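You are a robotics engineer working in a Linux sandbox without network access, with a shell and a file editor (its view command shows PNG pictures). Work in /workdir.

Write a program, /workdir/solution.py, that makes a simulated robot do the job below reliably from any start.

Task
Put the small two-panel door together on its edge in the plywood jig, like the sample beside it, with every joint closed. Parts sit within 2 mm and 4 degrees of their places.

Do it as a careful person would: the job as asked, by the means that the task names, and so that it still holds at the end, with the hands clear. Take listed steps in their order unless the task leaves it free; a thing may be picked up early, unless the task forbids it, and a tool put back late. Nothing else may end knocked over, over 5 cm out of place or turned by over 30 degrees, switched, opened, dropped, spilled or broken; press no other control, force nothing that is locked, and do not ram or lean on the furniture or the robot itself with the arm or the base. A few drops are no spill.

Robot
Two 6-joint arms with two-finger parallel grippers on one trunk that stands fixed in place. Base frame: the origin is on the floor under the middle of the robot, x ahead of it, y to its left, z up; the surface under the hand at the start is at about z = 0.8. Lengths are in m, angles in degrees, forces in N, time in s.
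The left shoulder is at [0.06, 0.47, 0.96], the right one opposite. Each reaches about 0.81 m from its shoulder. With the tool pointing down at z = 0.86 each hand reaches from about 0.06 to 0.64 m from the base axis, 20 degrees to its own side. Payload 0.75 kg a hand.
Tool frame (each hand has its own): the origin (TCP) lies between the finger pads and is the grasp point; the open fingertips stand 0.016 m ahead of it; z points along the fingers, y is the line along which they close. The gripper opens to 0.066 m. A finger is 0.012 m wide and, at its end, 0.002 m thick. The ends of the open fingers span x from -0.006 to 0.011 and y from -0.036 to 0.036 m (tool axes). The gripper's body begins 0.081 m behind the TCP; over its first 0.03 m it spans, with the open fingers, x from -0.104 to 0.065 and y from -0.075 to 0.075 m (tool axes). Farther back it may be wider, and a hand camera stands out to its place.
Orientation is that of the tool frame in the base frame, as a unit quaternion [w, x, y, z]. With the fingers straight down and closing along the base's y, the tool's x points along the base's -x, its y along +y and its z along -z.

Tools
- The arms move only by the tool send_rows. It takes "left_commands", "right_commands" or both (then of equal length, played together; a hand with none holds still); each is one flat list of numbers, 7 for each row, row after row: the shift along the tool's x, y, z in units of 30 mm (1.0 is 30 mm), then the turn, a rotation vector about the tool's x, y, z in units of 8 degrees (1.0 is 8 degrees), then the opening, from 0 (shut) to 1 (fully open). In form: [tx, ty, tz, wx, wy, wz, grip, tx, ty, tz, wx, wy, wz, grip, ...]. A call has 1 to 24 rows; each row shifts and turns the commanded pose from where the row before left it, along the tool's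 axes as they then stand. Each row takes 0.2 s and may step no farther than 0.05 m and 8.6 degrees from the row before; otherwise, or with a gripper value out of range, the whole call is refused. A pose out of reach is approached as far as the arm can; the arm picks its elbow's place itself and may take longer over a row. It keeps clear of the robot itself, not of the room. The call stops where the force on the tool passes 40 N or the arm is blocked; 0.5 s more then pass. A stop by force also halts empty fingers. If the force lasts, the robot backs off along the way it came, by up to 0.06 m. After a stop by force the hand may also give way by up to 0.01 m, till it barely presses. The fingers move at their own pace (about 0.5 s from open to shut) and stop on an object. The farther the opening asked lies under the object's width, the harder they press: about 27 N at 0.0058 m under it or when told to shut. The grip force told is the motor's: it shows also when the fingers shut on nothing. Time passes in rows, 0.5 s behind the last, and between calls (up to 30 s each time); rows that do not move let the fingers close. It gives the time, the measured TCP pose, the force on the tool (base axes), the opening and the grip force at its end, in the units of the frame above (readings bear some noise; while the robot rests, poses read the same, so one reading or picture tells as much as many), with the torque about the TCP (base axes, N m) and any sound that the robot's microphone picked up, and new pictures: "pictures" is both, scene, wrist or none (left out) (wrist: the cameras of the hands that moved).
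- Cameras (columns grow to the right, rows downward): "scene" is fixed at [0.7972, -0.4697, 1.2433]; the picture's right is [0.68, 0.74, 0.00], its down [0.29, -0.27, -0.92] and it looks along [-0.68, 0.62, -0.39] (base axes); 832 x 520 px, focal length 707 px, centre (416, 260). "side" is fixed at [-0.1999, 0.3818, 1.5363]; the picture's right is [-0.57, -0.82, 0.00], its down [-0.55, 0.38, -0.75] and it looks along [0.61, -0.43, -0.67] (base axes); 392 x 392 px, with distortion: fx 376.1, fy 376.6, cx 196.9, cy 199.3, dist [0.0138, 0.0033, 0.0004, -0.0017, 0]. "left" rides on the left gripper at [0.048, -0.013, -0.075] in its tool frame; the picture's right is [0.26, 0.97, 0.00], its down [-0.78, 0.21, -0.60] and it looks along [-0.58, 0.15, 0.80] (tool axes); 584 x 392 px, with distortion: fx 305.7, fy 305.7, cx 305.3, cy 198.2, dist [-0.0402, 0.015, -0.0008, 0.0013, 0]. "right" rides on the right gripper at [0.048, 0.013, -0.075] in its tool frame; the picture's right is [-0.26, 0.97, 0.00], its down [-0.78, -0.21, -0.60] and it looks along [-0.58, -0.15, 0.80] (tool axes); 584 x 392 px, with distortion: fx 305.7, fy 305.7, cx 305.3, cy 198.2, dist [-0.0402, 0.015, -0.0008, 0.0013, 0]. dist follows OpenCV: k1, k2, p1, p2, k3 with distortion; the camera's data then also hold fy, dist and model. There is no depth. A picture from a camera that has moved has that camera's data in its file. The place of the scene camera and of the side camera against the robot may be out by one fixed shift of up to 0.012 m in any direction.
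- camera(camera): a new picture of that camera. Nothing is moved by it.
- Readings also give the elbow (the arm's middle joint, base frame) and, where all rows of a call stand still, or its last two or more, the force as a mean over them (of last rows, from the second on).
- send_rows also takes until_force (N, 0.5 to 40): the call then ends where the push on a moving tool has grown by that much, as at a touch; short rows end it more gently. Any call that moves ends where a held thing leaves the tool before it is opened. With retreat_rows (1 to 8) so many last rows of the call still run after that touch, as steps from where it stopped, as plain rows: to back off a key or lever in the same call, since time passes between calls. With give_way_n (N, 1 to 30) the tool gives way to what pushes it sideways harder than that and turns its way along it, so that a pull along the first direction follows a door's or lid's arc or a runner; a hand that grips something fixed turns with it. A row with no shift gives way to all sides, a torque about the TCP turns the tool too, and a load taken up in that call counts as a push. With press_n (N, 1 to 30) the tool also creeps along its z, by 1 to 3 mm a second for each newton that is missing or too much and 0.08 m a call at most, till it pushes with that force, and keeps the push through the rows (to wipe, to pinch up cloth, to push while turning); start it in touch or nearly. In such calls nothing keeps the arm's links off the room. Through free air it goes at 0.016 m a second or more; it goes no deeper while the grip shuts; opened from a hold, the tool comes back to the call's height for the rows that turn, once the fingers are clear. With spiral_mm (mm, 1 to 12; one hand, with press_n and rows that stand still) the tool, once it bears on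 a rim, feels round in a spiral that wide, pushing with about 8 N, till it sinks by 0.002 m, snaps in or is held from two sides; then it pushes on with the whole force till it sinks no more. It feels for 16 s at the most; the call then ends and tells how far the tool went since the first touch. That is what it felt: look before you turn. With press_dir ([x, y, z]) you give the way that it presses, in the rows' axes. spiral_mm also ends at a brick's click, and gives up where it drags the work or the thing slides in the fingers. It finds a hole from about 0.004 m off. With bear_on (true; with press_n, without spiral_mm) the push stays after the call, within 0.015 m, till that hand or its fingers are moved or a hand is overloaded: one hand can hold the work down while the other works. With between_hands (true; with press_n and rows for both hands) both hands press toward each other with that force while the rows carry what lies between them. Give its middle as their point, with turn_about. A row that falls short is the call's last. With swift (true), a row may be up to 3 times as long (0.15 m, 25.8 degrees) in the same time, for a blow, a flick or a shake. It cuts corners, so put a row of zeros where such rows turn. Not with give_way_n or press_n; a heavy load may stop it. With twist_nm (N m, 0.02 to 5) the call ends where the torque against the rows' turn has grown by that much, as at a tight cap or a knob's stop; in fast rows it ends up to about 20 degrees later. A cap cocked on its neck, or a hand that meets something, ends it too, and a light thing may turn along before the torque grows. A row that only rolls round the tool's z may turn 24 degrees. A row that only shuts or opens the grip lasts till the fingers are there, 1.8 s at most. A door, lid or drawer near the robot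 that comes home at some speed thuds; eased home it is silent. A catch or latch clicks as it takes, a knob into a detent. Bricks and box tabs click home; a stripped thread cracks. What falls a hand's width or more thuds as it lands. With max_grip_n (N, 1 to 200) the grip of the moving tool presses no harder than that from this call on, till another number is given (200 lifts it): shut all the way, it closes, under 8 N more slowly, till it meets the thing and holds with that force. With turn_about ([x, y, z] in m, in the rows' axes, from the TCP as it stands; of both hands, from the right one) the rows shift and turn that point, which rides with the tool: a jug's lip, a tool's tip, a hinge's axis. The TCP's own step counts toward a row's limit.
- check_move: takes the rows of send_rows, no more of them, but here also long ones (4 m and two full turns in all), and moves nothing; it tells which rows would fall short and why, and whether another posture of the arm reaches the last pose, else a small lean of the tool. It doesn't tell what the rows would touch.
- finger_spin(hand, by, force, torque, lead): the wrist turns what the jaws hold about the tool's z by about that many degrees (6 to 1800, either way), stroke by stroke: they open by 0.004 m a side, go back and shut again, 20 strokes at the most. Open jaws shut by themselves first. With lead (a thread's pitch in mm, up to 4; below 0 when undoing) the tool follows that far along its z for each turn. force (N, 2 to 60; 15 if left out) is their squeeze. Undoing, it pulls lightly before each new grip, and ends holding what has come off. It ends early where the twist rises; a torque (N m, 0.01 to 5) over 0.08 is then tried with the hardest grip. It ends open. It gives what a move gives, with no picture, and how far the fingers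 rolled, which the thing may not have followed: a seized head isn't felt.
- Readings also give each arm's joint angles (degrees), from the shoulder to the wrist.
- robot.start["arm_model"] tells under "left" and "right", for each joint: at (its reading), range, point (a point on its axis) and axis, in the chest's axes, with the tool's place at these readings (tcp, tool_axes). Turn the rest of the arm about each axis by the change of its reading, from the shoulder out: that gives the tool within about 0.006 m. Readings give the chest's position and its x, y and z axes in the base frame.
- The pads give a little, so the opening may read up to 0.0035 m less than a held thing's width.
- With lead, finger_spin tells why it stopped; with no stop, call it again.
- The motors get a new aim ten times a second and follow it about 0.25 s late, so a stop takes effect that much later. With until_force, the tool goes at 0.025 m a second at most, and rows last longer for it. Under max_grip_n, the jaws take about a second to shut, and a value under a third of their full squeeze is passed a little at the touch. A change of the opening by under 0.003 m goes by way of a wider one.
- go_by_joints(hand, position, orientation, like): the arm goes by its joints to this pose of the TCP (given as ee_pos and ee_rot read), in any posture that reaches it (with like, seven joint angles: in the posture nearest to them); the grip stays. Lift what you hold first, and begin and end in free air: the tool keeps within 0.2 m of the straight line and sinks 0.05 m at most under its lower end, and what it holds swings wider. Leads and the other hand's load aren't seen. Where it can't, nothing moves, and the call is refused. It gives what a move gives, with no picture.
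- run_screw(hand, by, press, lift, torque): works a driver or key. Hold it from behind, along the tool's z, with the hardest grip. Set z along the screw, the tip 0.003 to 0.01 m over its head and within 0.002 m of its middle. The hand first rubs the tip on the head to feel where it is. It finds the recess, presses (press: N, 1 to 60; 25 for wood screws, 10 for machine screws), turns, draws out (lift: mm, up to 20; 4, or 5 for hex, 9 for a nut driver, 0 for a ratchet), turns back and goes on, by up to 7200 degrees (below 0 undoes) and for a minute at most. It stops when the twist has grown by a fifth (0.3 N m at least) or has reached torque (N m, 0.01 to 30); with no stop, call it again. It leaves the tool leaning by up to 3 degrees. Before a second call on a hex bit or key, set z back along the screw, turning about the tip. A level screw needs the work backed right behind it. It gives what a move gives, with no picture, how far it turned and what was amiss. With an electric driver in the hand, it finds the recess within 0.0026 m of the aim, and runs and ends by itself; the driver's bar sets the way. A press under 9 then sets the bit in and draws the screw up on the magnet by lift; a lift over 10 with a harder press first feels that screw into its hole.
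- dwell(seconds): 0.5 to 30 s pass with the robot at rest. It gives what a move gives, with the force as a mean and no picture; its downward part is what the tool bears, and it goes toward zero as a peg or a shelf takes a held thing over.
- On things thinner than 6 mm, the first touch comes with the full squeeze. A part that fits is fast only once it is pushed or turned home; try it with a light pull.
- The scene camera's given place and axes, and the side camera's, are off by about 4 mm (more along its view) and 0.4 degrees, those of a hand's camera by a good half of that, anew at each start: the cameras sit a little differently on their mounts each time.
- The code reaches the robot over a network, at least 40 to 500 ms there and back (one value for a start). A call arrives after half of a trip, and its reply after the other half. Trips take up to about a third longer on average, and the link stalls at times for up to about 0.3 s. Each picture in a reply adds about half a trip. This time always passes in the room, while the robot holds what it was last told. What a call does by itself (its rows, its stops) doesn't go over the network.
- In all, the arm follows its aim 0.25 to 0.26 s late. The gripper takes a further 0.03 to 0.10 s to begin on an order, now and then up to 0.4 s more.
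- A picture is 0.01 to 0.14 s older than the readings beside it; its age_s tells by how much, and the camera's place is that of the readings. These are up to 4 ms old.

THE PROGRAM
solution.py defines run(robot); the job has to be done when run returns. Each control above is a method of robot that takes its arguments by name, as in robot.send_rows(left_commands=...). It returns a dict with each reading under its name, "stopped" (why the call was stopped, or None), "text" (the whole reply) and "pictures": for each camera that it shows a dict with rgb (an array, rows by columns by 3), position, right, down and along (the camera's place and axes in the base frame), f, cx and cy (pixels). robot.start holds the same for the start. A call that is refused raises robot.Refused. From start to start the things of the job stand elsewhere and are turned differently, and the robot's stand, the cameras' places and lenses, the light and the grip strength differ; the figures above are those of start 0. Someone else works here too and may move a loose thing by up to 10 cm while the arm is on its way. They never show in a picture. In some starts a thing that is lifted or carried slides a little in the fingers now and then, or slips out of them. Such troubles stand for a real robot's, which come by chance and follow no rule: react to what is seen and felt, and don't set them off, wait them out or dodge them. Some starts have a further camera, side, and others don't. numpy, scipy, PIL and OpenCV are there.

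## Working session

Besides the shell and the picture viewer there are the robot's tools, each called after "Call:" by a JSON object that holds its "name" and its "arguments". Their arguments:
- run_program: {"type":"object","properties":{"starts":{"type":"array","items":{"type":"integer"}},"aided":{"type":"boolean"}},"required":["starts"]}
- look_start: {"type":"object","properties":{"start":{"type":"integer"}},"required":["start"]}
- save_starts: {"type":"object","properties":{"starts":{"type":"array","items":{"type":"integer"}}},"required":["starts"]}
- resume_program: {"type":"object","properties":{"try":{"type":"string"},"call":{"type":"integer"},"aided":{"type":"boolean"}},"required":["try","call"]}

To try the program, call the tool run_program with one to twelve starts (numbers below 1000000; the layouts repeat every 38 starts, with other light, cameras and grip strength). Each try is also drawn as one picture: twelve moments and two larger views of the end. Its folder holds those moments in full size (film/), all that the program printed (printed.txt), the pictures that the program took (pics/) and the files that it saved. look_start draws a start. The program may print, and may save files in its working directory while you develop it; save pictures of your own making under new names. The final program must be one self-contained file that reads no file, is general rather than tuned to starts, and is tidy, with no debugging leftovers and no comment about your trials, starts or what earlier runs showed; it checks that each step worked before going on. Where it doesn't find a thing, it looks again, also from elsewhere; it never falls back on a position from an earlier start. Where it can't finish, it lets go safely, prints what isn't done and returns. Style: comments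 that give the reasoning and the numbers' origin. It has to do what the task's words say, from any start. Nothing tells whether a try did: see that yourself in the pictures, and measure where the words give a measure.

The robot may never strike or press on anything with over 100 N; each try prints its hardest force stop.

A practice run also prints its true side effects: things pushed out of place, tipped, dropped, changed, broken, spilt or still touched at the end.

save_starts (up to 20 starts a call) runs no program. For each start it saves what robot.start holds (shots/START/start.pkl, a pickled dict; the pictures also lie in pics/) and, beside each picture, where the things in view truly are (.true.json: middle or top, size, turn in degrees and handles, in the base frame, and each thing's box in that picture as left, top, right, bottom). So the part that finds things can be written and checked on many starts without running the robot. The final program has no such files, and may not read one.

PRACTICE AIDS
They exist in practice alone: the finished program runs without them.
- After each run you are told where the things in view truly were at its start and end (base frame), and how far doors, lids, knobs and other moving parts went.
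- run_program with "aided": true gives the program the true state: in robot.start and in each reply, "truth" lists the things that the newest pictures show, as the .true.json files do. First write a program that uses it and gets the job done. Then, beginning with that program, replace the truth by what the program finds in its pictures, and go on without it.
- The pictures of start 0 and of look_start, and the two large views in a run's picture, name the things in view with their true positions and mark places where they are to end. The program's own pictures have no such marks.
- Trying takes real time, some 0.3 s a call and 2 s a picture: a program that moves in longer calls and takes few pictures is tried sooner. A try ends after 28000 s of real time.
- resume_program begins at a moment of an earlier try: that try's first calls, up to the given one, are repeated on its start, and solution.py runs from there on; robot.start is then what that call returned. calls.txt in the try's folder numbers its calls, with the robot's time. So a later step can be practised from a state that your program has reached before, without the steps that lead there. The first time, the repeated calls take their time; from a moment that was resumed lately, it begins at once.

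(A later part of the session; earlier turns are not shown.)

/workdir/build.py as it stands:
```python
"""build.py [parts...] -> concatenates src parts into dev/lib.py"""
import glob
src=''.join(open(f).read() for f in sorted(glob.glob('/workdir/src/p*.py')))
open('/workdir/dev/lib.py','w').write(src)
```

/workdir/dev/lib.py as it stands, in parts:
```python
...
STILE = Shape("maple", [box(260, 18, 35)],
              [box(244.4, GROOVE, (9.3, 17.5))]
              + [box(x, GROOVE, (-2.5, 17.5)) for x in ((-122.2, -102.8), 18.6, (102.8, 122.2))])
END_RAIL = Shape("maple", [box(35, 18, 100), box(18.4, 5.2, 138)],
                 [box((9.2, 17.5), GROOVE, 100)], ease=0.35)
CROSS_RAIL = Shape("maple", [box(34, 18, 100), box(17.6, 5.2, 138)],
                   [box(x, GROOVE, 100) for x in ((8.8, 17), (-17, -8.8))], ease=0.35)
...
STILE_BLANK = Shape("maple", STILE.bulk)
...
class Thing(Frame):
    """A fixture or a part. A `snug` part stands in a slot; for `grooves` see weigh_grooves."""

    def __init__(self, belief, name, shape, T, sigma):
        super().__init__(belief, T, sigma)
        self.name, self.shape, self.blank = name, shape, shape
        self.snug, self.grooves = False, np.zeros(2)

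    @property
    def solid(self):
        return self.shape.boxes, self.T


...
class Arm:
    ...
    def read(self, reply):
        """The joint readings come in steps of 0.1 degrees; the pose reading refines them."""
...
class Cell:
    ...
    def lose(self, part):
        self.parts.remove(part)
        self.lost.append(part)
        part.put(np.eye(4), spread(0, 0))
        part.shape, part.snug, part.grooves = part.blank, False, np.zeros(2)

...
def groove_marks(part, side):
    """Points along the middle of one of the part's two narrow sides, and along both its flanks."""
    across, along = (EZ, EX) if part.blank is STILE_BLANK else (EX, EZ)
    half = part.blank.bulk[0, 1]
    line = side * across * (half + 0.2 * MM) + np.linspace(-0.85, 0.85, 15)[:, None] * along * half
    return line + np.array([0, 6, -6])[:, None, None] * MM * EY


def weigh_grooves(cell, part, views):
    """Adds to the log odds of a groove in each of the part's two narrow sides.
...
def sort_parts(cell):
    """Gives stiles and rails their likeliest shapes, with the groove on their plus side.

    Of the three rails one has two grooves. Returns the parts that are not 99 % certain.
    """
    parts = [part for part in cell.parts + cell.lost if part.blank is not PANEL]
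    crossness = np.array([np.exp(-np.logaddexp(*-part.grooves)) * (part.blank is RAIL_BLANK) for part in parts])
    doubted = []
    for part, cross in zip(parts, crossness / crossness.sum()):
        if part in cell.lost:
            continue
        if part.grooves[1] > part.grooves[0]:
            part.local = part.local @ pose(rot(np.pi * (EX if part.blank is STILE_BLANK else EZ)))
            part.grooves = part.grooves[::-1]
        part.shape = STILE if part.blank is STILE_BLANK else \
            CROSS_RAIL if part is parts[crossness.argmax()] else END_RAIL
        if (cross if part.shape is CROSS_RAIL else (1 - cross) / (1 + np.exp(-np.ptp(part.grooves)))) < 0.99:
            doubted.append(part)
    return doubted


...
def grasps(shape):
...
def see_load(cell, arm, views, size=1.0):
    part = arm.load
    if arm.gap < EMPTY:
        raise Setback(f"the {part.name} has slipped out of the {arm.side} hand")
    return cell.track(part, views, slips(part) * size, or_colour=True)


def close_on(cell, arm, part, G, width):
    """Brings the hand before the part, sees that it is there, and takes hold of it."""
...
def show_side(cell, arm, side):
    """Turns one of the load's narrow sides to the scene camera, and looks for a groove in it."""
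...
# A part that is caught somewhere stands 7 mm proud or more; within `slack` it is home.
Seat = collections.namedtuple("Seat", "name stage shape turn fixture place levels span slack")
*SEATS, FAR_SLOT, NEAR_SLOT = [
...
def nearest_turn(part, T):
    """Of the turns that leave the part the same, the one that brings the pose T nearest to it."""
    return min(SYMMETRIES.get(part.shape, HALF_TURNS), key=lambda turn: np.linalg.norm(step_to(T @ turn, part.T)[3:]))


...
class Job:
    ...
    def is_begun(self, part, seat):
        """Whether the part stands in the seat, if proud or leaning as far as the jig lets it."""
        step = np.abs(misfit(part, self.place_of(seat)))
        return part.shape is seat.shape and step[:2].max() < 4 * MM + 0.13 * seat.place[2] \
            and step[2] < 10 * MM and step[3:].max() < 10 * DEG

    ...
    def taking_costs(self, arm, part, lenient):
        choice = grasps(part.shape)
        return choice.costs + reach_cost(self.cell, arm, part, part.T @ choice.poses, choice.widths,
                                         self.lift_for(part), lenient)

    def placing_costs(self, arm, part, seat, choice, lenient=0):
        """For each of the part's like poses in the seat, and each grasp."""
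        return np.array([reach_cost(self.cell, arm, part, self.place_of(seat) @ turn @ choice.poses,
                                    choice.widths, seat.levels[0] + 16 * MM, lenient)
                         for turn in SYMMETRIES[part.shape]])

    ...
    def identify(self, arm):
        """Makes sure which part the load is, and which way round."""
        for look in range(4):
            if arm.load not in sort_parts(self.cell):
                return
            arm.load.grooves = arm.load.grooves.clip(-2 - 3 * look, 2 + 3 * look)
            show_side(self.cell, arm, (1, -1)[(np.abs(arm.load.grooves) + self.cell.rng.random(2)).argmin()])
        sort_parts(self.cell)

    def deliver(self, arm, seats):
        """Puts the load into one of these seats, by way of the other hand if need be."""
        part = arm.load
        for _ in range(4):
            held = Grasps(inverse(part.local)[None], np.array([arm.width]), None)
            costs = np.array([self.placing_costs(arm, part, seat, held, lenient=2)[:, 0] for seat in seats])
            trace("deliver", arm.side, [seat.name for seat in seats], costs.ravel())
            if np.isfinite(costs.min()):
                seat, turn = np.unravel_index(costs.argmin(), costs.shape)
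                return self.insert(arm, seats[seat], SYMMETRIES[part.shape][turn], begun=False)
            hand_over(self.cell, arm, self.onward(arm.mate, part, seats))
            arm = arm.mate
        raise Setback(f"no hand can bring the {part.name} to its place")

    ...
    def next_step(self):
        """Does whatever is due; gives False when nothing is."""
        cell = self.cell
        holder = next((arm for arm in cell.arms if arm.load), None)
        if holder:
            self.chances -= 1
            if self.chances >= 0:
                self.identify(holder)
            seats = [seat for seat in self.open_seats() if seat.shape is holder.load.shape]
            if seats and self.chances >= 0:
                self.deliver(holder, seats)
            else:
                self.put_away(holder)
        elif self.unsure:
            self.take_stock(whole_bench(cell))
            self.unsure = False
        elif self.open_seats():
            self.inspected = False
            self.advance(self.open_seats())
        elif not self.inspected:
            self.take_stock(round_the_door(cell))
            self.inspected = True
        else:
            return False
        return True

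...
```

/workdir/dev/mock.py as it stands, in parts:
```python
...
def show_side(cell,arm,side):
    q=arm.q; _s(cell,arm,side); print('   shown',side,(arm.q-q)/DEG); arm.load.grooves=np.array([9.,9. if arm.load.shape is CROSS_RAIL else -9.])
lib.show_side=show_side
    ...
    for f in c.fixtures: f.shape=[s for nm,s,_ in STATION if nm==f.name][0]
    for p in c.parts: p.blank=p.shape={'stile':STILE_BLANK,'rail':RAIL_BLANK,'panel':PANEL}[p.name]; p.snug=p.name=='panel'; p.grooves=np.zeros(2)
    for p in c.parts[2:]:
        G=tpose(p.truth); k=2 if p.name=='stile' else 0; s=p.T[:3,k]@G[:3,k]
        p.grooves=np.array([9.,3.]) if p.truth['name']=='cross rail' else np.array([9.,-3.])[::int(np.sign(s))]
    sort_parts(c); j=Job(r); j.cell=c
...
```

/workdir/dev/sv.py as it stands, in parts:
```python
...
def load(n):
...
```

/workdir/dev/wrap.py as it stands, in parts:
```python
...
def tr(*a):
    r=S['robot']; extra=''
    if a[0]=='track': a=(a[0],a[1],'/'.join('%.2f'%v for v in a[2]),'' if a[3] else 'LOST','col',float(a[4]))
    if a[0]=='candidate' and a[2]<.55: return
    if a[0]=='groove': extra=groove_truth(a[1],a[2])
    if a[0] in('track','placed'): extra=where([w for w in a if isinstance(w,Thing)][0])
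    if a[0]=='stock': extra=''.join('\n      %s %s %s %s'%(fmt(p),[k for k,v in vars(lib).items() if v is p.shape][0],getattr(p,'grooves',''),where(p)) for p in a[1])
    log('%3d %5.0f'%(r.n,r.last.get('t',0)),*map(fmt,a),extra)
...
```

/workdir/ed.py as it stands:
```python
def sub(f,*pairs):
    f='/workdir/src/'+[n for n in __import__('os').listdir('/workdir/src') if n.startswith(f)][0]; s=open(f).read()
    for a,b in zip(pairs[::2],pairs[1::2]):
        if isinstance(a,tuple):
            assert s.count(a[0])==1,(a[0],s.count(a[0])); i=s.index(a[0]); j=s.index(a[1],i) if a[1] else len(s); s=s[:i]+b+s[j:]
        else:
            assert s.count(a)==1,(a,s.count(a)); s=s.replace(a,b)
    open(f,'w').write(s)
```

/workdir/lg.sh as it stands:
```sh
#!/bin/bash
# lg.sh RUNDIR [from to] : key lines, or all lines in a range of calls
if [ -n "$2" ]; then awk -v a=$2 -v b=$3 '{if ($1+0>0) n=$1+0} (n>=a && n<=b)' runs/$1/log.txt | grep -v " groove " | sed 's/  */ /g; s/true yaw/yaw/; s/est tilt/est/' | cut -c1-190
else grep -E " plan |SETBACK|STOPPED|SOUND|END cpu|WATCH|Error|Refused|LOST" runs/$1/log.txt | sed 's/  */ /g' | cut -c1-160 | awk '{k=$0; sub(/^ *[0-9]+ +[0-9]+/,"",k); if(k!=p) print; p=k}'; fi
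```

```bash
cd /workdir; ./lg.sh 018_start5; ./lg.sh 018_start7; ./lg.sh 018_start7 100 150; grep " groove " runs/018_start7/log.txt | awk '$1>16' | cut -c1-150 | head -40
```

```text
 15 64 plan bottom stile stile#34 4.57 left [rail#35] 
 27 102 plan bottom stile stile#34 0.55 left [] 
 44 143 plan cross rail rail#36 1.25 right [] 
 52 174 track rail#36 0.65/0.59/0.56 LOST col 1.00 at [-67.17 90.77 129.17] rv [53.52 26.19 65.59] ERR [-0.17 -0.23 0.17] true yaw 158.0 tilt 56 est tilt 56.0
 53 177 track rail#36 0.66/0.64/0.62 LOST col 1.00 at [ 68.22 98.78 135.01] rv [32.17 22.19 64.5 ] ERR [-0.78 -0.22 0.01] true yaw 158.0 tilt 37 est tilt 37.0
 54 181 track rail#36 0.63/0.62/0.62 LOST col 0.98 at [-94.49 -4.99 132.11] rv [37.61 43.04 48.93] ERR [-0.49 0.01 1.11] true yaw 153.0 tilt 55 est tilt 55.3
 70 220 plan cross rail rail#37 1.32 right [] 
 92 286 plan left rail rail#35 3.71 right [] 
119 356 plan left panel panel#39 0.43 left [] 
146 422 plan right panel panel#38 1.98 left [] 
WATCHDOG
 16 64 plan bottom stile stile#33 0.64 right [] 
 37 121 plan cross rail rail#36 1.36 right [] 
 59 186 plan cross rail rail#35 1.15 right [] 
 66 209 track rail#35 0.67/0.64/0.66 LOST col 0.92 at [-26.47 115.86 145.1 ] rv [-123.31 33.05 -11.43] ERR [1.53 1.86 4.1 ] true yaw 61.0 tilt 120 est tilt 127.
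 90 272 plan cross rail rail#37 3.22 right [] 
110 332 plan left panel panel#39 0.96 left [] 
138 408 plan right panel panel#38 3.22 right [] 
WATCHDOG
100 307 track rail#37 0.85 col 1.00 at [ 82.46 134.28 131.07] rv [85.48 13.29 36.89] ERR [0.46 0.28 0.07] yaw 123.0 tilt 85 est 84.6
101 313 track rail#37 0.86 col 1.00 at [ 48.62 85.51 130.97] rv [-158.71 13.14 -19.92] ERR [-0.38 0.51 -0.03] yaw -102.0 tilt 156 est 155.9
101 313 deliver right [cross rail] [ inf inf 1.09 inf] 
103 318 track stile#33 0.93 col 1.00 at [ 0.1 -0.36 29.43] rv [ -0.16 -0.63 -179.92] ERR [ 0.1 -0.36 0.43] yaw 90.0 tilt 0 est 0.4
103 318 track rail#37 0.86 col 1.00 at [ -0.24 -0.08 132.25] rv [ -0.32 179.73 0.2 ] ERR [-0.24 -0.08 0.25] yaw -90.0 tilt 180 est 179.7
103 318 see rail#37 [-0.45 -0.01 35.3 -0.42 -0.01 35.21] 0.27 
105 323 peck rail#37 19.00 0.70 0.22 [5.96 5.86] -9.01 
106 325 push rail#37 -5.00 [1.37 0.74 0.57 1.49 0.74 0.72] 0 
107 326 track stile#33 0.88 col 1.00 at [ 0.15 -0.47 29.56] rv [ -0.02 -0.41 -179.96] ERR [ 0.15 -0.47 -0.44] yaw 90.0 tilt 0 est 0.3
107 326 track rail#37 0.86 col 1.00 at [ 1.22 -0.84 97.62] rv [ 0.71 -179.5 -0.23] ERR [0.22 0.16 0.62] yaw -90.0 tilt 179 est 179.5
107 326 see rail#37 [0.15 0.48 0.54 0.28 0.48 0.7 ] 0.28 
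110 332 track rail#37 0.92 col 1.00 at [ 0.24 -0.31 97.41] rv [ -0.21 179.91 -0.5 ] ERR [ 0.24 -0.31 0.41] yaw -90.0 tilt 180 est 179.7
110 332 placed cross rail rail#37 True at [ 0.24 -0.31 97.41] rv [ -0.21 179.91 -0.5 ] ERR [ 0.24 -0.31 0.41] yaw -90.0 tilt 180 est 179.7
110 332 plan left panel panel#39 0.96 left [] 
113 348 track panel#39 0.84 col 1.00 at [250.6 118.04 60.75] rv [0.38 0.24 0. ] ERR [ 0.6 0.04 -0.25] yaw -90.0 tilt 0 est 0.5
115 352 grasp panel#39 left [-0.27 0.58 -0.14] [-0.01 0.38 -0.93] [[ 0. 0. 30.]] 13.00 
117 356 track panel#39 0.97 col 0.96 at [250.47 118.38 105.39] rv [ 1.22 -0.19 0. ] ERR [0.47 0.38 0.39] yaw -90.0 tilt 1 est 1.2
117 356 deliver left [left panel right panel] [ inf inf inf 0.85 inf inf inf inf] 
121 373 observer 5.90 150 [-199.47 -32.28 20.77] 
122 374 track rail#36 0.84 col 1.00 at [113.28 -0.4 96.84] rv [ -0.64 -0.07 179.9 ] ERR [ 0.28 -0.4 -0.16] yaw -90.0 tilt 180 est 0.4
122 374 track rail#35 0.92 col 1.00 at [-112.93 -0.6 96.88] rv [179.97 0.69 -0.3 ] ERR [ 0.07 0.4 -0.12] yaw 91.0 tilt 180 est 179.8
122 374 track rail#37 0.88 col 1.00 at [ 0.28 -0.53 97.22] rv [ -0.31 -179.95 0.47] ERR [ 0.28 -0.53 0.22] yaw -90.0 tilt 180 est 179.7
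122 374 track panel#39 0.86/0.86/0.86 col 1.00 at [ 56.27 0.01 237.36] rv [ -0.66 -1.05 179.81] ERR [0.27 0.01 0.36] yaw 90.0 tilt 1 est 0.8
122 374 see panel#39 [ -0.93 0.55 141.2 -1.28 0.55 140.53] 0.27 
125 382 peck panel#39 127.00 0.90 0.70 [7.03 7.11] -10.23 
129 389 peck panel#39 108.00 1.20 0.82 [4.9 4.57] -6.46 
130 391 push panel#39 79.54 [ 0.01 -0.64 79.87 -0.05 -0.64 79.65] 0 
131 394 push panel#39 57.76 [-0.07 -0.57 59.22 -0.26 -0.57 59.4 ] 0 
132 396 push panel#39 37.31 [ 0.03 -0.8 37.94 -0.2 -0.8 37.86] 0 
133 398 push panel#39 15.90 [-0.67 -0.62 16.06 -1.17 -0.62 15.9 ] 0 
134 401 push panel#39 -5.00 [ 0.76 -2.19 -0.09 0.72 -2.19 0.95] 0 
135 402 track rail#36 0.70/0.80/0.80 col 1.00 at [113.3 -0.52 96.68] rv [ -1.4 -0.97 179.93] ERR [ 0.3 0.48 -0.32] yaw -90.0 tilt 180 est 1.1
135 402 track rail#35 0.92 col 1.00 at [-112.96 -0.92 96.92] rv [-179.8 -0.61 0.22] ERR [ 0.04 0.08 -0.08] yaw 91.0 tilt 180 est 179.8
135 402 track rail#37 0.79/0.78/0.78 col 1.00 at [-0.04 -0.79 97.24] rv [ 0.71 179.98 -0.12] ERR [0.96 0.21 0.24] yaw -90.0 tilt 180 est 179.9
135 402 track panel#39 0.87/0.84/0.94 col 1.00 at [55.76 -1.04 96.49] rv [ 1.02 0.87 -179.81] ERR [ 0.76 -0.04 0.49] yaw 90.0 tilt 0 est 0.9
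135 402 see panel#39 [-0.06 0.25 0.51 0.16 0.26 -0.52] 1.31 
138 408 track panel#39 0.66/0.69/0.66 col 1.00 at [55.72 -0.21 96.41] rv [ -0.28 -0.16 179.9 ] ERR [ 0.72 -0.21 0.41] yaw 90.0 tilt 0 est 0.2
138 408 placed left panel panel#39 True at [55.72 -0.21 96.41] rv [ -0.28 -0.16 179.9 ] ERR [ 0.72 -0.21 0.41] yaw 90.0 tilt 0 est 0.2
138 408 plan right panel panel#38 3.22 right [] 
WATCHDOG
 18    75 groove stile#33 1 scene 3.48 0.48599595 1.00 13 TRUE door stile yaw -94.0 tilt 0 axis [-0.  0.  1.]
 18    75 groove stile#33 1 right 13.63 0.39083666 1.00 10 TRUE door stile yaw -94.0 tilt 0 axis [-0.  0.  1.]
 22    84 groove stile#33 1 scene 3.53 0.49214548 1.00 7 TRUE door stile yaw -94.0 tilt 0 axis [0. 0. 1.]
 22    84 groove stile#33 1 right 17.23 0.36038512 1.00 8 TRUE door stile yaw -94.0 tilt 0 axis [0. 0. 1.]
 41   139 groove rail#36 1 scene 5.51 0.63009906 1.00 15 TRUE end rail yaw -65.0 tilt 90 axis [ 0.42 -0.91 -0.02]
 41   139 groove rail#36 -1 right 0.36 1.0604696 1.00 13 TRUE end rail yaw -65.0 tilt 90 axis [-0.42  0.91  0.02]
 45   147 groove rail#36 1 scene 5.90 0.4639931 1.00 5 TRUE end rail yaw -65.0 tilt 90 axis [ 0.43 -0.9  -0.  ]
 47   155 groove rail#36 -1 scene 3.78 1.0481298 1.00 8 TRUE end rail yaw 67.0 tilt 98 axis [-0.39 -0.9  -0.18]
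 60   193 groove rail#35 1 scene 5.58 0.48236242 1.00 15 TRUE end rail yaw -116.0 tilt 79 axis [-0.4  -0.81  0.42]
 64   202 groove rail#35 1 scene 5.53 0.42700878 1.00 9 TRUE end rail yaw -117.0 tilt 79 axis [-0.4  -0.8   0.44]
 93   284 groove rail#37 1 scene 5.18 0.666308 1.00 15 TRUE cross rail yaw 95.0 tilt 90 axis [ 0.09 -1.   -0.01]
 97   293 groove rail#37 1 scene 5.43 0.45973325 1.00 13 TRUE cross rail yaw 95.0 tilt 90 axis [ 0.09 -1.   -0.  ]
 99   301 groove rail#37 -1 scene 3.70 0.3551137 1.00 4 TRUE cross rail yaw -94.0 tilt 125 axis [-0.06 -0.88 -0.47]
100   307 groove rail#37 -1 scene 3.46 0.474105 1.00 7 TRUE cross rail yaw 123.0 tilt 85 axis [ 0.53 -0.81 -0.24]
101   313 groove rail#37 -1 scene 4.00 0.39912927 1.00 7 TRUE cross rail yaw -102.0 tilt 156 axis [-0.2  -0.96 -0.21]
```

```bash
cd /workdir; awk '$1>=59 && $1<=76' runs/018_start7/log.txt | sed 's/  */ /g' | cut -c1-170;  awk '$1>=44 && $1<=58' runs/018_start5/log.txt | sed 's/  */ /g' | cut -c1-170; ls runs/018_start7/ov | tr '\n' ' '
```

```text
 59 186 track rail#36 0.94 col 1.00 at [113.39 -0.31 96.92] rv [ -0.47 -0.03 179.92] ERR [ 0.39 -0.31 -0.08] true yaw -90.0 tilt 180 est tilt 0.3
 59 186 placed left rail rail#36 True at [113.39 -0.31 96.92] rv [ -0.47 -0.03 179.92] ERR [ 0.39 -0.31 -0.08] true yaw -90.0 tilt 180 est tilt 0.3
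 59 186 plan cross rail rail#35 1.15 right [] 
 60 193 track rail#35 0.85 col 1.00 at [-189.15 -37.34 25.82] rv [ 3.28 -96.67 107.32] ERR [-0.15 0.66 0.82] true yaw -116.0 tilt 79 est tilt 79.2
 60 193 groove rail#35 1 scene 5.58 0.48236242 1.00 15 TRUE end rail yaw -116.0 tilt 79 axis [-0.4 -0.81 0.42]
 62 198 grasp rail#35 right [ 0.85 -0.16 1.72] [-0.12 -0.41 -0.91] [[ 0. 0. 20.]] 34.00 
 64 202 track rail#35 0.81/0.71/0.78 col 0.99 at [-188.41 -37.32 70.63] rv [ 4.5 -95.87 107.02] ERR [-0.41 0.68 0.63] true yaw -117.0 tilt 79 est tilt 78.8
 64 202 groove rail#35 1 scene 5.53 0.42700878 1.00 9 TRUE end rail yaw -117.0 tilt 79 axis [-0.4 -0.8 0.44]
 66 209 track rail#35 0.67/0.64/0.66 LOST col 0.92 at [-26.47 115.86 145.1 ] rv [-123.31 33.05 -11.43] ERR [1.53 1.86 4.1 ] true yaw 61.0 tilt 120 est tilt 127.2
 67 212 track rail#35 0.88 col 0.98 at [-65.38 49.55 147.1 ] rv [-113.34 33.62 5.87] ERR [-0.38 0.55 0.1 ] true yaw 67.0 tilt 118 est tilt 118.1
 68 215 track rail#35 0.88 col 1.00 at [-75.01 40.17 146.55] rv [-108.69 27.56 -18.63] ERR [-0.01 0.17 0.55] true yaw 61.0 tilt 111 est tilt 111.3
 69 218 track rail#35 0.88 col 1.00 at [-24.95 60.27 132.2 ] rv [-110.64 25.27 -16.65] ERR [0.05 0.27 0.2 ] true yaw 64.0 tilt 112 est tilt 112.8
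 69 218 deliver right [right rail] [inf inf] 
 71 226 track rail#35 0.87 col 1.00 at [ 34.08 118.35 209.72] rv [-115.27 -19.09 -11.18] ERR [1.08 0.35 0.72] true yaw 99.0 tilt 117 est tilt 116.5
 73 231 grasp rail#35 left [-0.78 -1.37 -0.7 ] [-0.43 -0.76 -0.49] [[ 0. 0. -34.]] 18.00 
 44 143 track stile#34 0.96 col 1.00 at [-0.08 -0.2 29.73] rv [ -0.12 -0.07 -179.95] ERR [-0.08 -0.2 0.73] true yaw -90.0 tilt 0 est tilt 0.1
 44 143 placed bottom stile stile#34 True at [-0.08 -0.2 29.73] rv [ -0.12 -0.07 -179.95] ERR [-0.08 -0.2 0.73] true yaw -90.0 tilt 0 est tilt 0.1
 44 143 plan cross rail rail#36 1.25 right [] 
 47 159 track rail#36 0.75/0.76/0.76 col 1.00 at [-349.57 77.18 9.78] rv [ 81.07 -48.77 -50.03] ERR [-0.57 -0.82 0.78] true yaw 28.0 tilt 90 est tilt 90.6
 47 159 groove rail#36 1 scene 3.94 0.6836205 1.00 15 TRUE end rail yaw 28.0 tilt 90 axis [ 0.89 0.45 -0.02]
 49 164 grasp rail#36 right [-0.47 -0.29 0.2 ] [-0.19 0.34 -0.92] [[0. 3. 0.]] 34.00 
 51 168 track rail#36 0.77/0.75/0.75 col 1.00 at [-348.71 76.48 54.21] rv [ 80.42 -48.56 -49.3 ] ERR [-0.71 0.48 0.21] true yaw 27.0 tilt 90 est tilt 90.1
 51 168 groove rail#36 1 scene 4.24 0.47286272 1.00 9 TRUE end rail yaw 27.0 tilt 90 axis [ 0.89 0.46 -0.01]
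 52 174 track rail#36 0.65/0.59/0.56 LOST col 1.00 at [-67.17 90.77 129.17] rv [53.52 26.19 65.59] ERR [-0.17 -0.23 0.17] true yaw 158.0 tilt 56 est tilt 56.0
 53 177 track rail#36 0.66/0.64/0.62 LOST col 1.00 at [ 68.22 98.78 135.01] rv [32.17 22.19 64.5 ] ERR [-0.78 -0.22 0.01] true yaw 158.0 tilt 37 est tilt 37.0
 54 181 track rail#36 0.63/0.62/0.62 LOST col 0.98 at [-94.49 -4.99 132.11] rv [37.61 43.04 48.93] ERR [-0.49 0.01 1.11] true yaw 153.0 tilt 55 est tilt 55.3
 54 181 groove rail#36 -1 scene 5.72 0.99111986 1.00 11 TRUE end rail yaw 153.0 tilt 55 axis [ 0.84 -0.44 0.31]
 55 184 track rail#36 0.86 col 1.00 at [ 79.91 109.15 132.23] rv [35.73 26.78 48.44] ERR [-0.09 0.15 0.23] true yaw 144.0 tilt 44 est tilt 43.3
 55 184 deliver right [left rail right rail] [ inf inf 0.65 inf] 
 57 190 track stile#34 1.00 col 1.00 at [-0.11 -0.24 29.7 ] rv [ 0.03 -0.05 179.98] ERR [-0.11 -0.24 0.7 ] true yaw -90.0 tilt 0 est tilt 0.0
 57 190 track rail#36 0.89 col 1.00 at [-113.81 1.06 130.76] rv [ 1.04 0.88 -0.35] ERR [0.19 0.06 0.76] true yaw 90.0 tilt 1 est tilt 1.4
 57 190 see rail#36 [-2.56 -2.26 33.91 -2.46 -2.26 33.64] 0.51 
018_right.jpg 018_scene.jpg 022_right.jpg 022_scene.jpg 025_right.jpg 025_scene.jpg 028_left.jpg 028_right.jpg 028_scene.jpg 034_left.jpg 034_right.jpg 034_scene.jpg 037_left.jpg 037_right.jpg 037_scene.jpg 041_right.jpg 041_scene.jpg 045_right.jpg 045_scene.jpg 047_right.jpg 047_scene.jpg 048_right.jpg 048_scene.jpg 049_right.jpg 049_scene.jpg 050_right.jpg 050_scene.jpg 052_right.jpg 052_scene.jpg 056_right.jpg 056_scene.jpg 059_right.jpg 059_scene.jpg 060_right.jpg 060_scene.jpg 064_right.jpg 064_scene.jpg 066_right.jpg 066_scene.jpg 067_right.jpg 067_scene.jpg 068_right.jpg 068_scene.jpg 069_right.jpg 069_scene.jpg 071_left.jpg 071_scene.jpg 079_left.jpg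 079_scene.jpg 081_left.jpg 081_scene.jpg 083_left.jpg 083_right.jpg 083_scene.jpg 087_left.jpg 087_right.jpg 087_scene.jpg 090_left.jpg 090_right.jpg 090_scene.jpg 093_right.jpg 093_scene.jpg 097_right.jpg 097_scene.jpg 099_right.jpg 099_scene.jpg 100_right.jpg 100_scene.jpg 101_right.jpg 101_scene.jpg 103_right.jpg 103_scene.jpg 107_right.jpg 107_scene.jpg 110_right.jpg 110_scene.jpg 113_left.jpg 113_scene.jpg 117_left.jpg 117_scene.jpg 122_left.jpg 122_right.jpg 122_scene.jpg 135_left.jpg 135_right.jpg 135_scene.jpg 138_left.jpg 138_right.jpg 138_scene.jpg 
```

```bash
cd /workdir; python - <<'EOF'
import cv2,numpy as np
def ld(r,n,c,sz): return cv2.resize(cv2.imread(f'runs/{r}/ov/{n:03d}_{c}.jpg'),sz,interpolation=cv2.INTER_AREA)
rows=[np.hstack([ld(r,n,'scene',(832,520)),ld(r,n,'right',(775,520))]) for r,n in(('018_start7',66),('018_start7',68),('018_start5',52))]
cv2.imwrite('v/a.png',np.vstack(rows))
EOF
```

```text
(no output)
```

View /workdir/v/a.png

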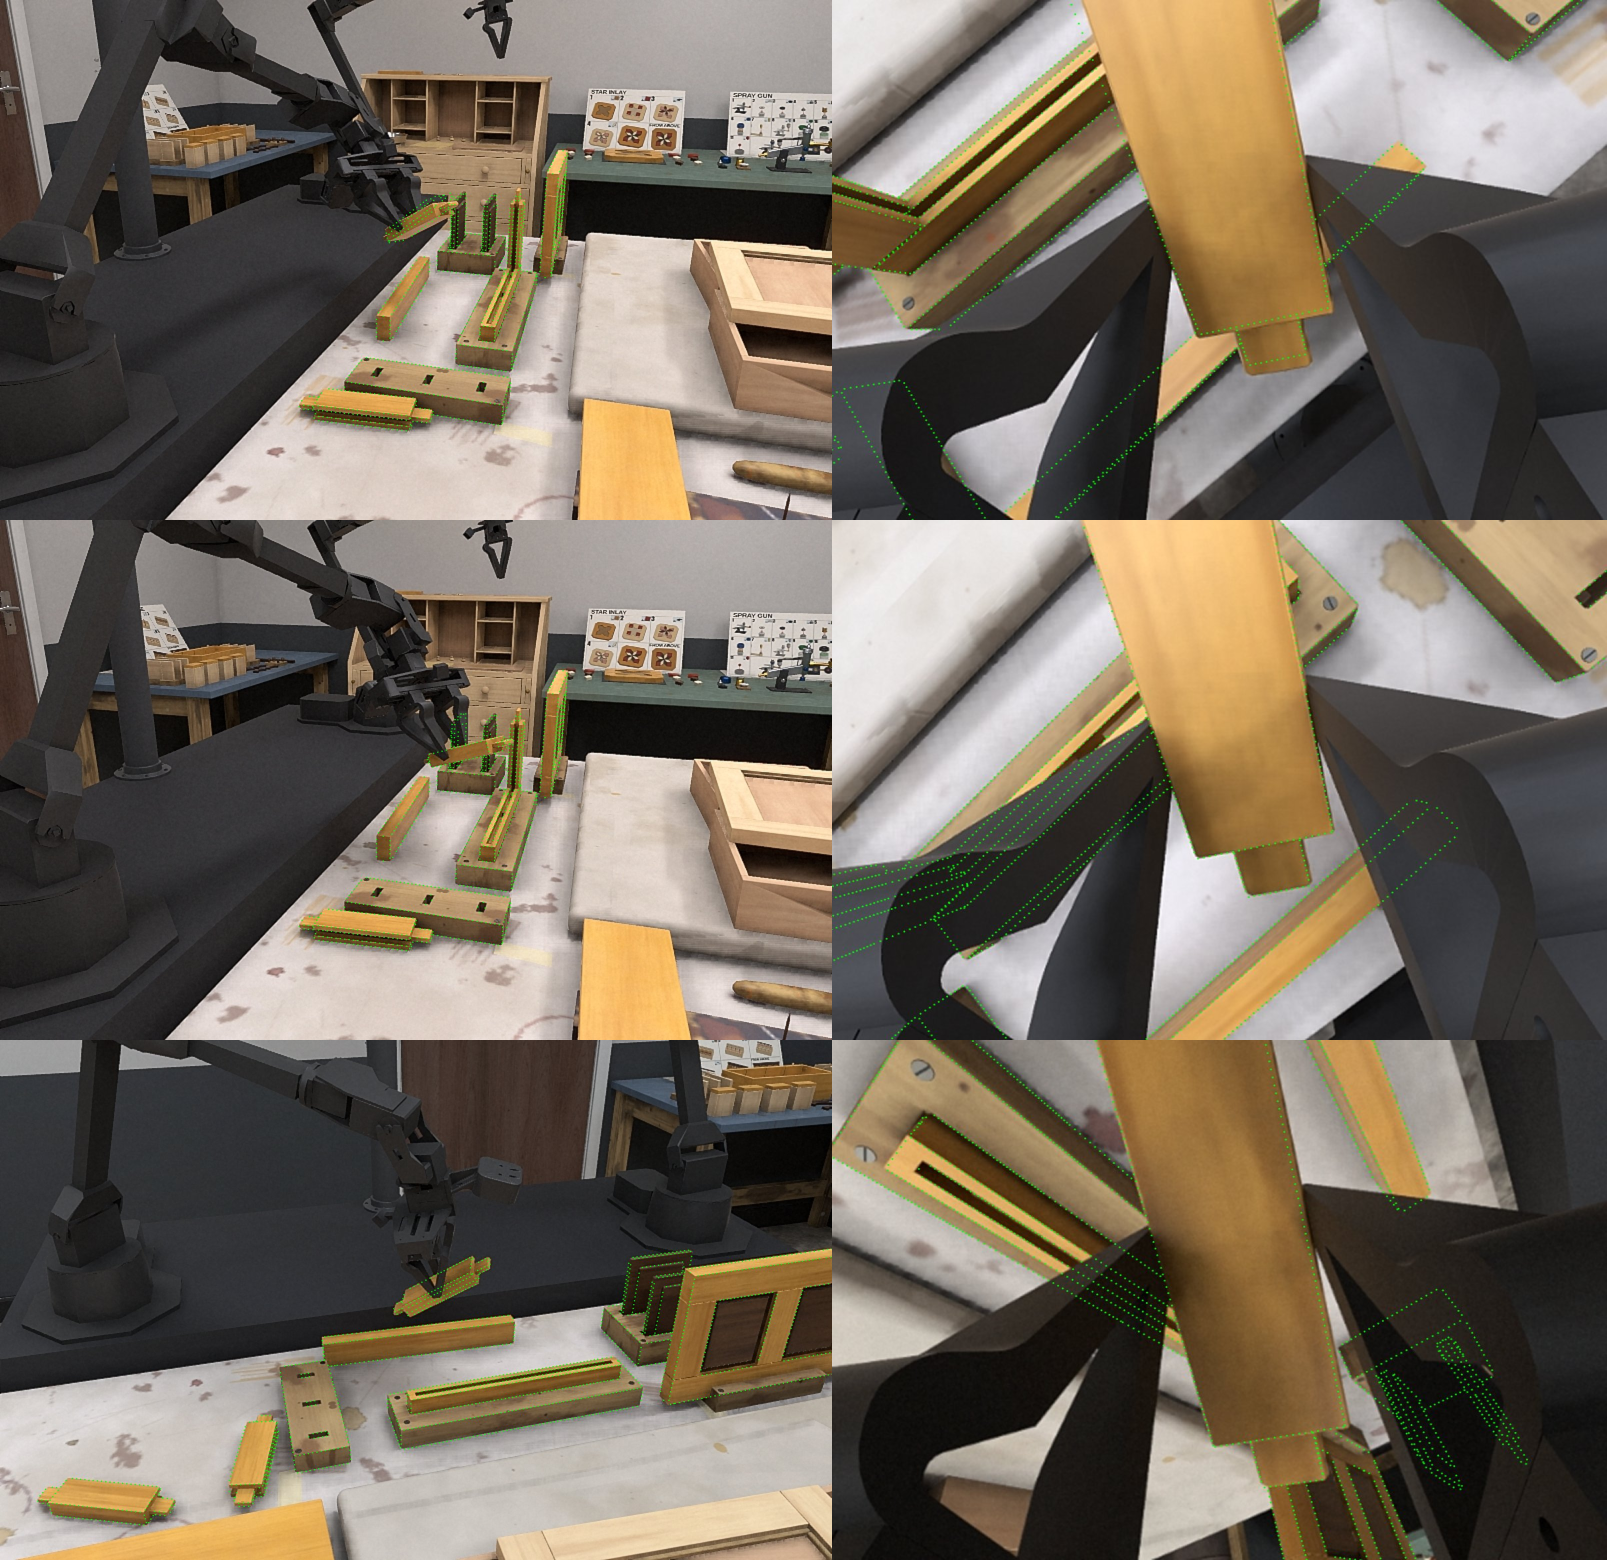

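```bash
cd /workdir; python - <<'EOF'
from ed import sub
import re
sub('p3','''    """A fixture or a part. A `snug` part stands in a slot; for `grooves` see weigh_grooves."""
''','''    """A fixture or a part. A `snug` part stands in a slot.

    By the odds of its `grooves` a part is taken to be of a `kind`. That is also the `shape`
    that is fitted to pictures once it is certain; until then its `blank` is.
    """
''','self.name, self.shape, self.blank = name, shape, shape','self.name, self.shape, self.kind, self.blank = name, shape, shape, shape')
sub('p5','part.shape, part.snug, part.grooves = part.blank, False, np.zeros(2)','part.shape = part.kind = part.blank\n        part.snug, part.grooves = False, np.zeros(2)')
sub('p7','half = part.blank.bulk[0, 1]','half = part.shape.bulk[0, 1]',
'''            part.grooves[n] += np.clip((0.93 - ratio) * 20, -0.5 - 2 * room, 3) \\
                * np.clip(width - 2.3, 0, 1) * (ratio < 1.3)
''','''            odds = np.clip((0.93 - ratio) * 20, -0.5 - 2 * room, 3) * np.clip(width - 2.3, 0, 2) * (ratio < 1.3)
            part.grooves[n] = np.clip(part.grooves[n] + odds, -8, 8)
''',
('        part.shape = STILE if part.blank',None),'''        part.kind = STILE if part.blank is STILE_BLANK else \\
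            CROSS_RAIL if part is parts[crossness.argmax()] else END_RAIL
        chance = cross if part.kind is CROSS_RAIL else (1 - cross) / (1 + np.exp(-np.ptp(part.grooves)))
        part.shape = part.kind if chance > 0.99 else part.blank
''','''    Of the three rails one has two grooves. Returns the parts that are not 99 % certain.
''','''    Of the three rails one has two grooves, which may settle what the others are.
''','    doubted = []\n','','likeliest shapes','likeliest kinds')
f='/workdir/src/pa_job.py'; s=open(f).read()
s=s.replace('SYMMETRIES.get(part.shape','SYMMETRIES.get(part.kind').replace('SYMMETRIES[part.shape]','SYMMETRIES[part.kind]').replace('grasps(part.shape)','grasps(part.kind)')
s=s.replace('part.shape is seat.shape','part.kind is seat.kind').replace('seat.shape is holder.load.shape','seat.kind is holder.load.kind').replace('name stage shape turn','name stage kind turn')
open(f,'w').write(s)
sub('pa',('        for look in range(4):','    def deliver'),'''        part = arm.load
        for _ in range(4):
            if part.shape is not part.kind:
                show_side(self.cell, arm, (1, -1)[(np.abs(part.grooves) + self.cell.rng.random(2)).argmin()])
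                sort_parts(self.cell)

''','''            self.chances -= 1
''','''            self.chances -= 1
            sort_parts(cell)
''')
s=open('/workdir/dev/mock.py').read()
s=s.replace("p.blank=p.shape=","p.blank=p.shape=p.kind=").replace("arm.load.shape is CROSS","arm.load.kind is CROSS").replace("np.array([9.,3.])","np.array([9.,1.])")
open('/workdir/dev/mock.py','w').write(s)
s=open('/workdir/dev/wrap.py').read()
s=s.replace("if v is p.shape][0]","if v is p.kind][0]+'?'*(p.kind is not p.shape)")
open('/workdir/dev/wrap.py','w').write(s)
EOF
python build.py; grep -n "\.shape is\|\.kind" dev/lib.py | cut -c1-150; cd dev; timeout 300 python mock.py 7 | grep -v obs; sed -i 's/700/1700/' ../solution.py
```

```text
429:        self.name, self.shape, self.kind, self.blank = name, shape, shape, shape
907:        part.shape = part.kind = part.blank
1326:        part.kind = STILE if part.blank is STILE_BLANK else \
1328:        chance = cross if part.kind is CROSS_RAIL else (1 - cross) / (1 + np.exp(-np.ptp(part.grooves)))
1329:        part.shape = part.kind if chance > 0.99 else part.blank
1680:        if part.shape is PANEL:
1747:        if self.part.shape is PANEL:
1800:    return min(SYMMETRIES.get(part.kind, HALF_TURNS), key=lambda turn: np.linalg.norm(step_to(T @ turn, part.T)[3:]))
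1866:        return part.kind is seat.kind and step[:2].max() < 4 * MM + 0.13 * seat.place[2] \
1896:        return 135 * MM if part.shape is PANEL and x < 0.13 and y < 0.02 else LIFT
1899:        choice = grasps(part.kind)
1907:                         for turn in SYMMETRIES[part.kind]])
1911:        choice = grasps(part.kind)
1918:        choice, best = grasps(part.kind), (np.inf, None, None, None)
1937:        pairs = [(seat, part) for seat, part in itertools.product(seats, loose) if part.kind is seat.kind]
1971:                grasps(part.kind), self.taking_costs(arm, part, lenient), count, self.cell.rng))]
1988:        if part.shape is PANEL:
1995:            hand_over(cell, arm, some(grasps(part.kind), grasps(part.kind).costs, 200, cell.rng))
2003:            if part.shape is not part.kind:
2016:                return self.insert(arm, seats[seat], SYMMETRIES[part.kind][turn], begun=False)
2056:            seats = [seat for seat in self.open_seats() if seat.kind is holder.load.kind]
start 7
   plan bottom stile stile 0.53 right []
   deliver right ['bottom stile'] [0.53 0.19]
   plan left rail rail 1.74 right []
   shown -1 [ 53.93   6.65 -20.46 -29.03  11.08 -78.89]
   deliver right ['left rail', 'right rail'] [0.86  inf  inf  inf]
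   plan cross rail rail 2.97 right []
   shown -1 [  30.16   29.97  -54.87  -25.05   40.69 -125.46]
   deliver right ['cross rail'] [1.09  inf  inf  inf]
   plan right rail rail 2.86 right []
   deliver right ['right rail'] [ inf 1.82]
   plan left panel panel 0.97 left []
   deliver left ['left panel', 'right panel'] [ inf  inf  inf 0.74  inf  inf  inf  inf]
   plan right panel panel 3.18 right []
   deliver right ['right panel'] [1.15  inf  inf  inf]
   plan top stile stile 0.21 right []
   deliver right ['top stile'] [0.1 inf]
The door is together.
 done 7 calls 152 t 431 cpu 13
```

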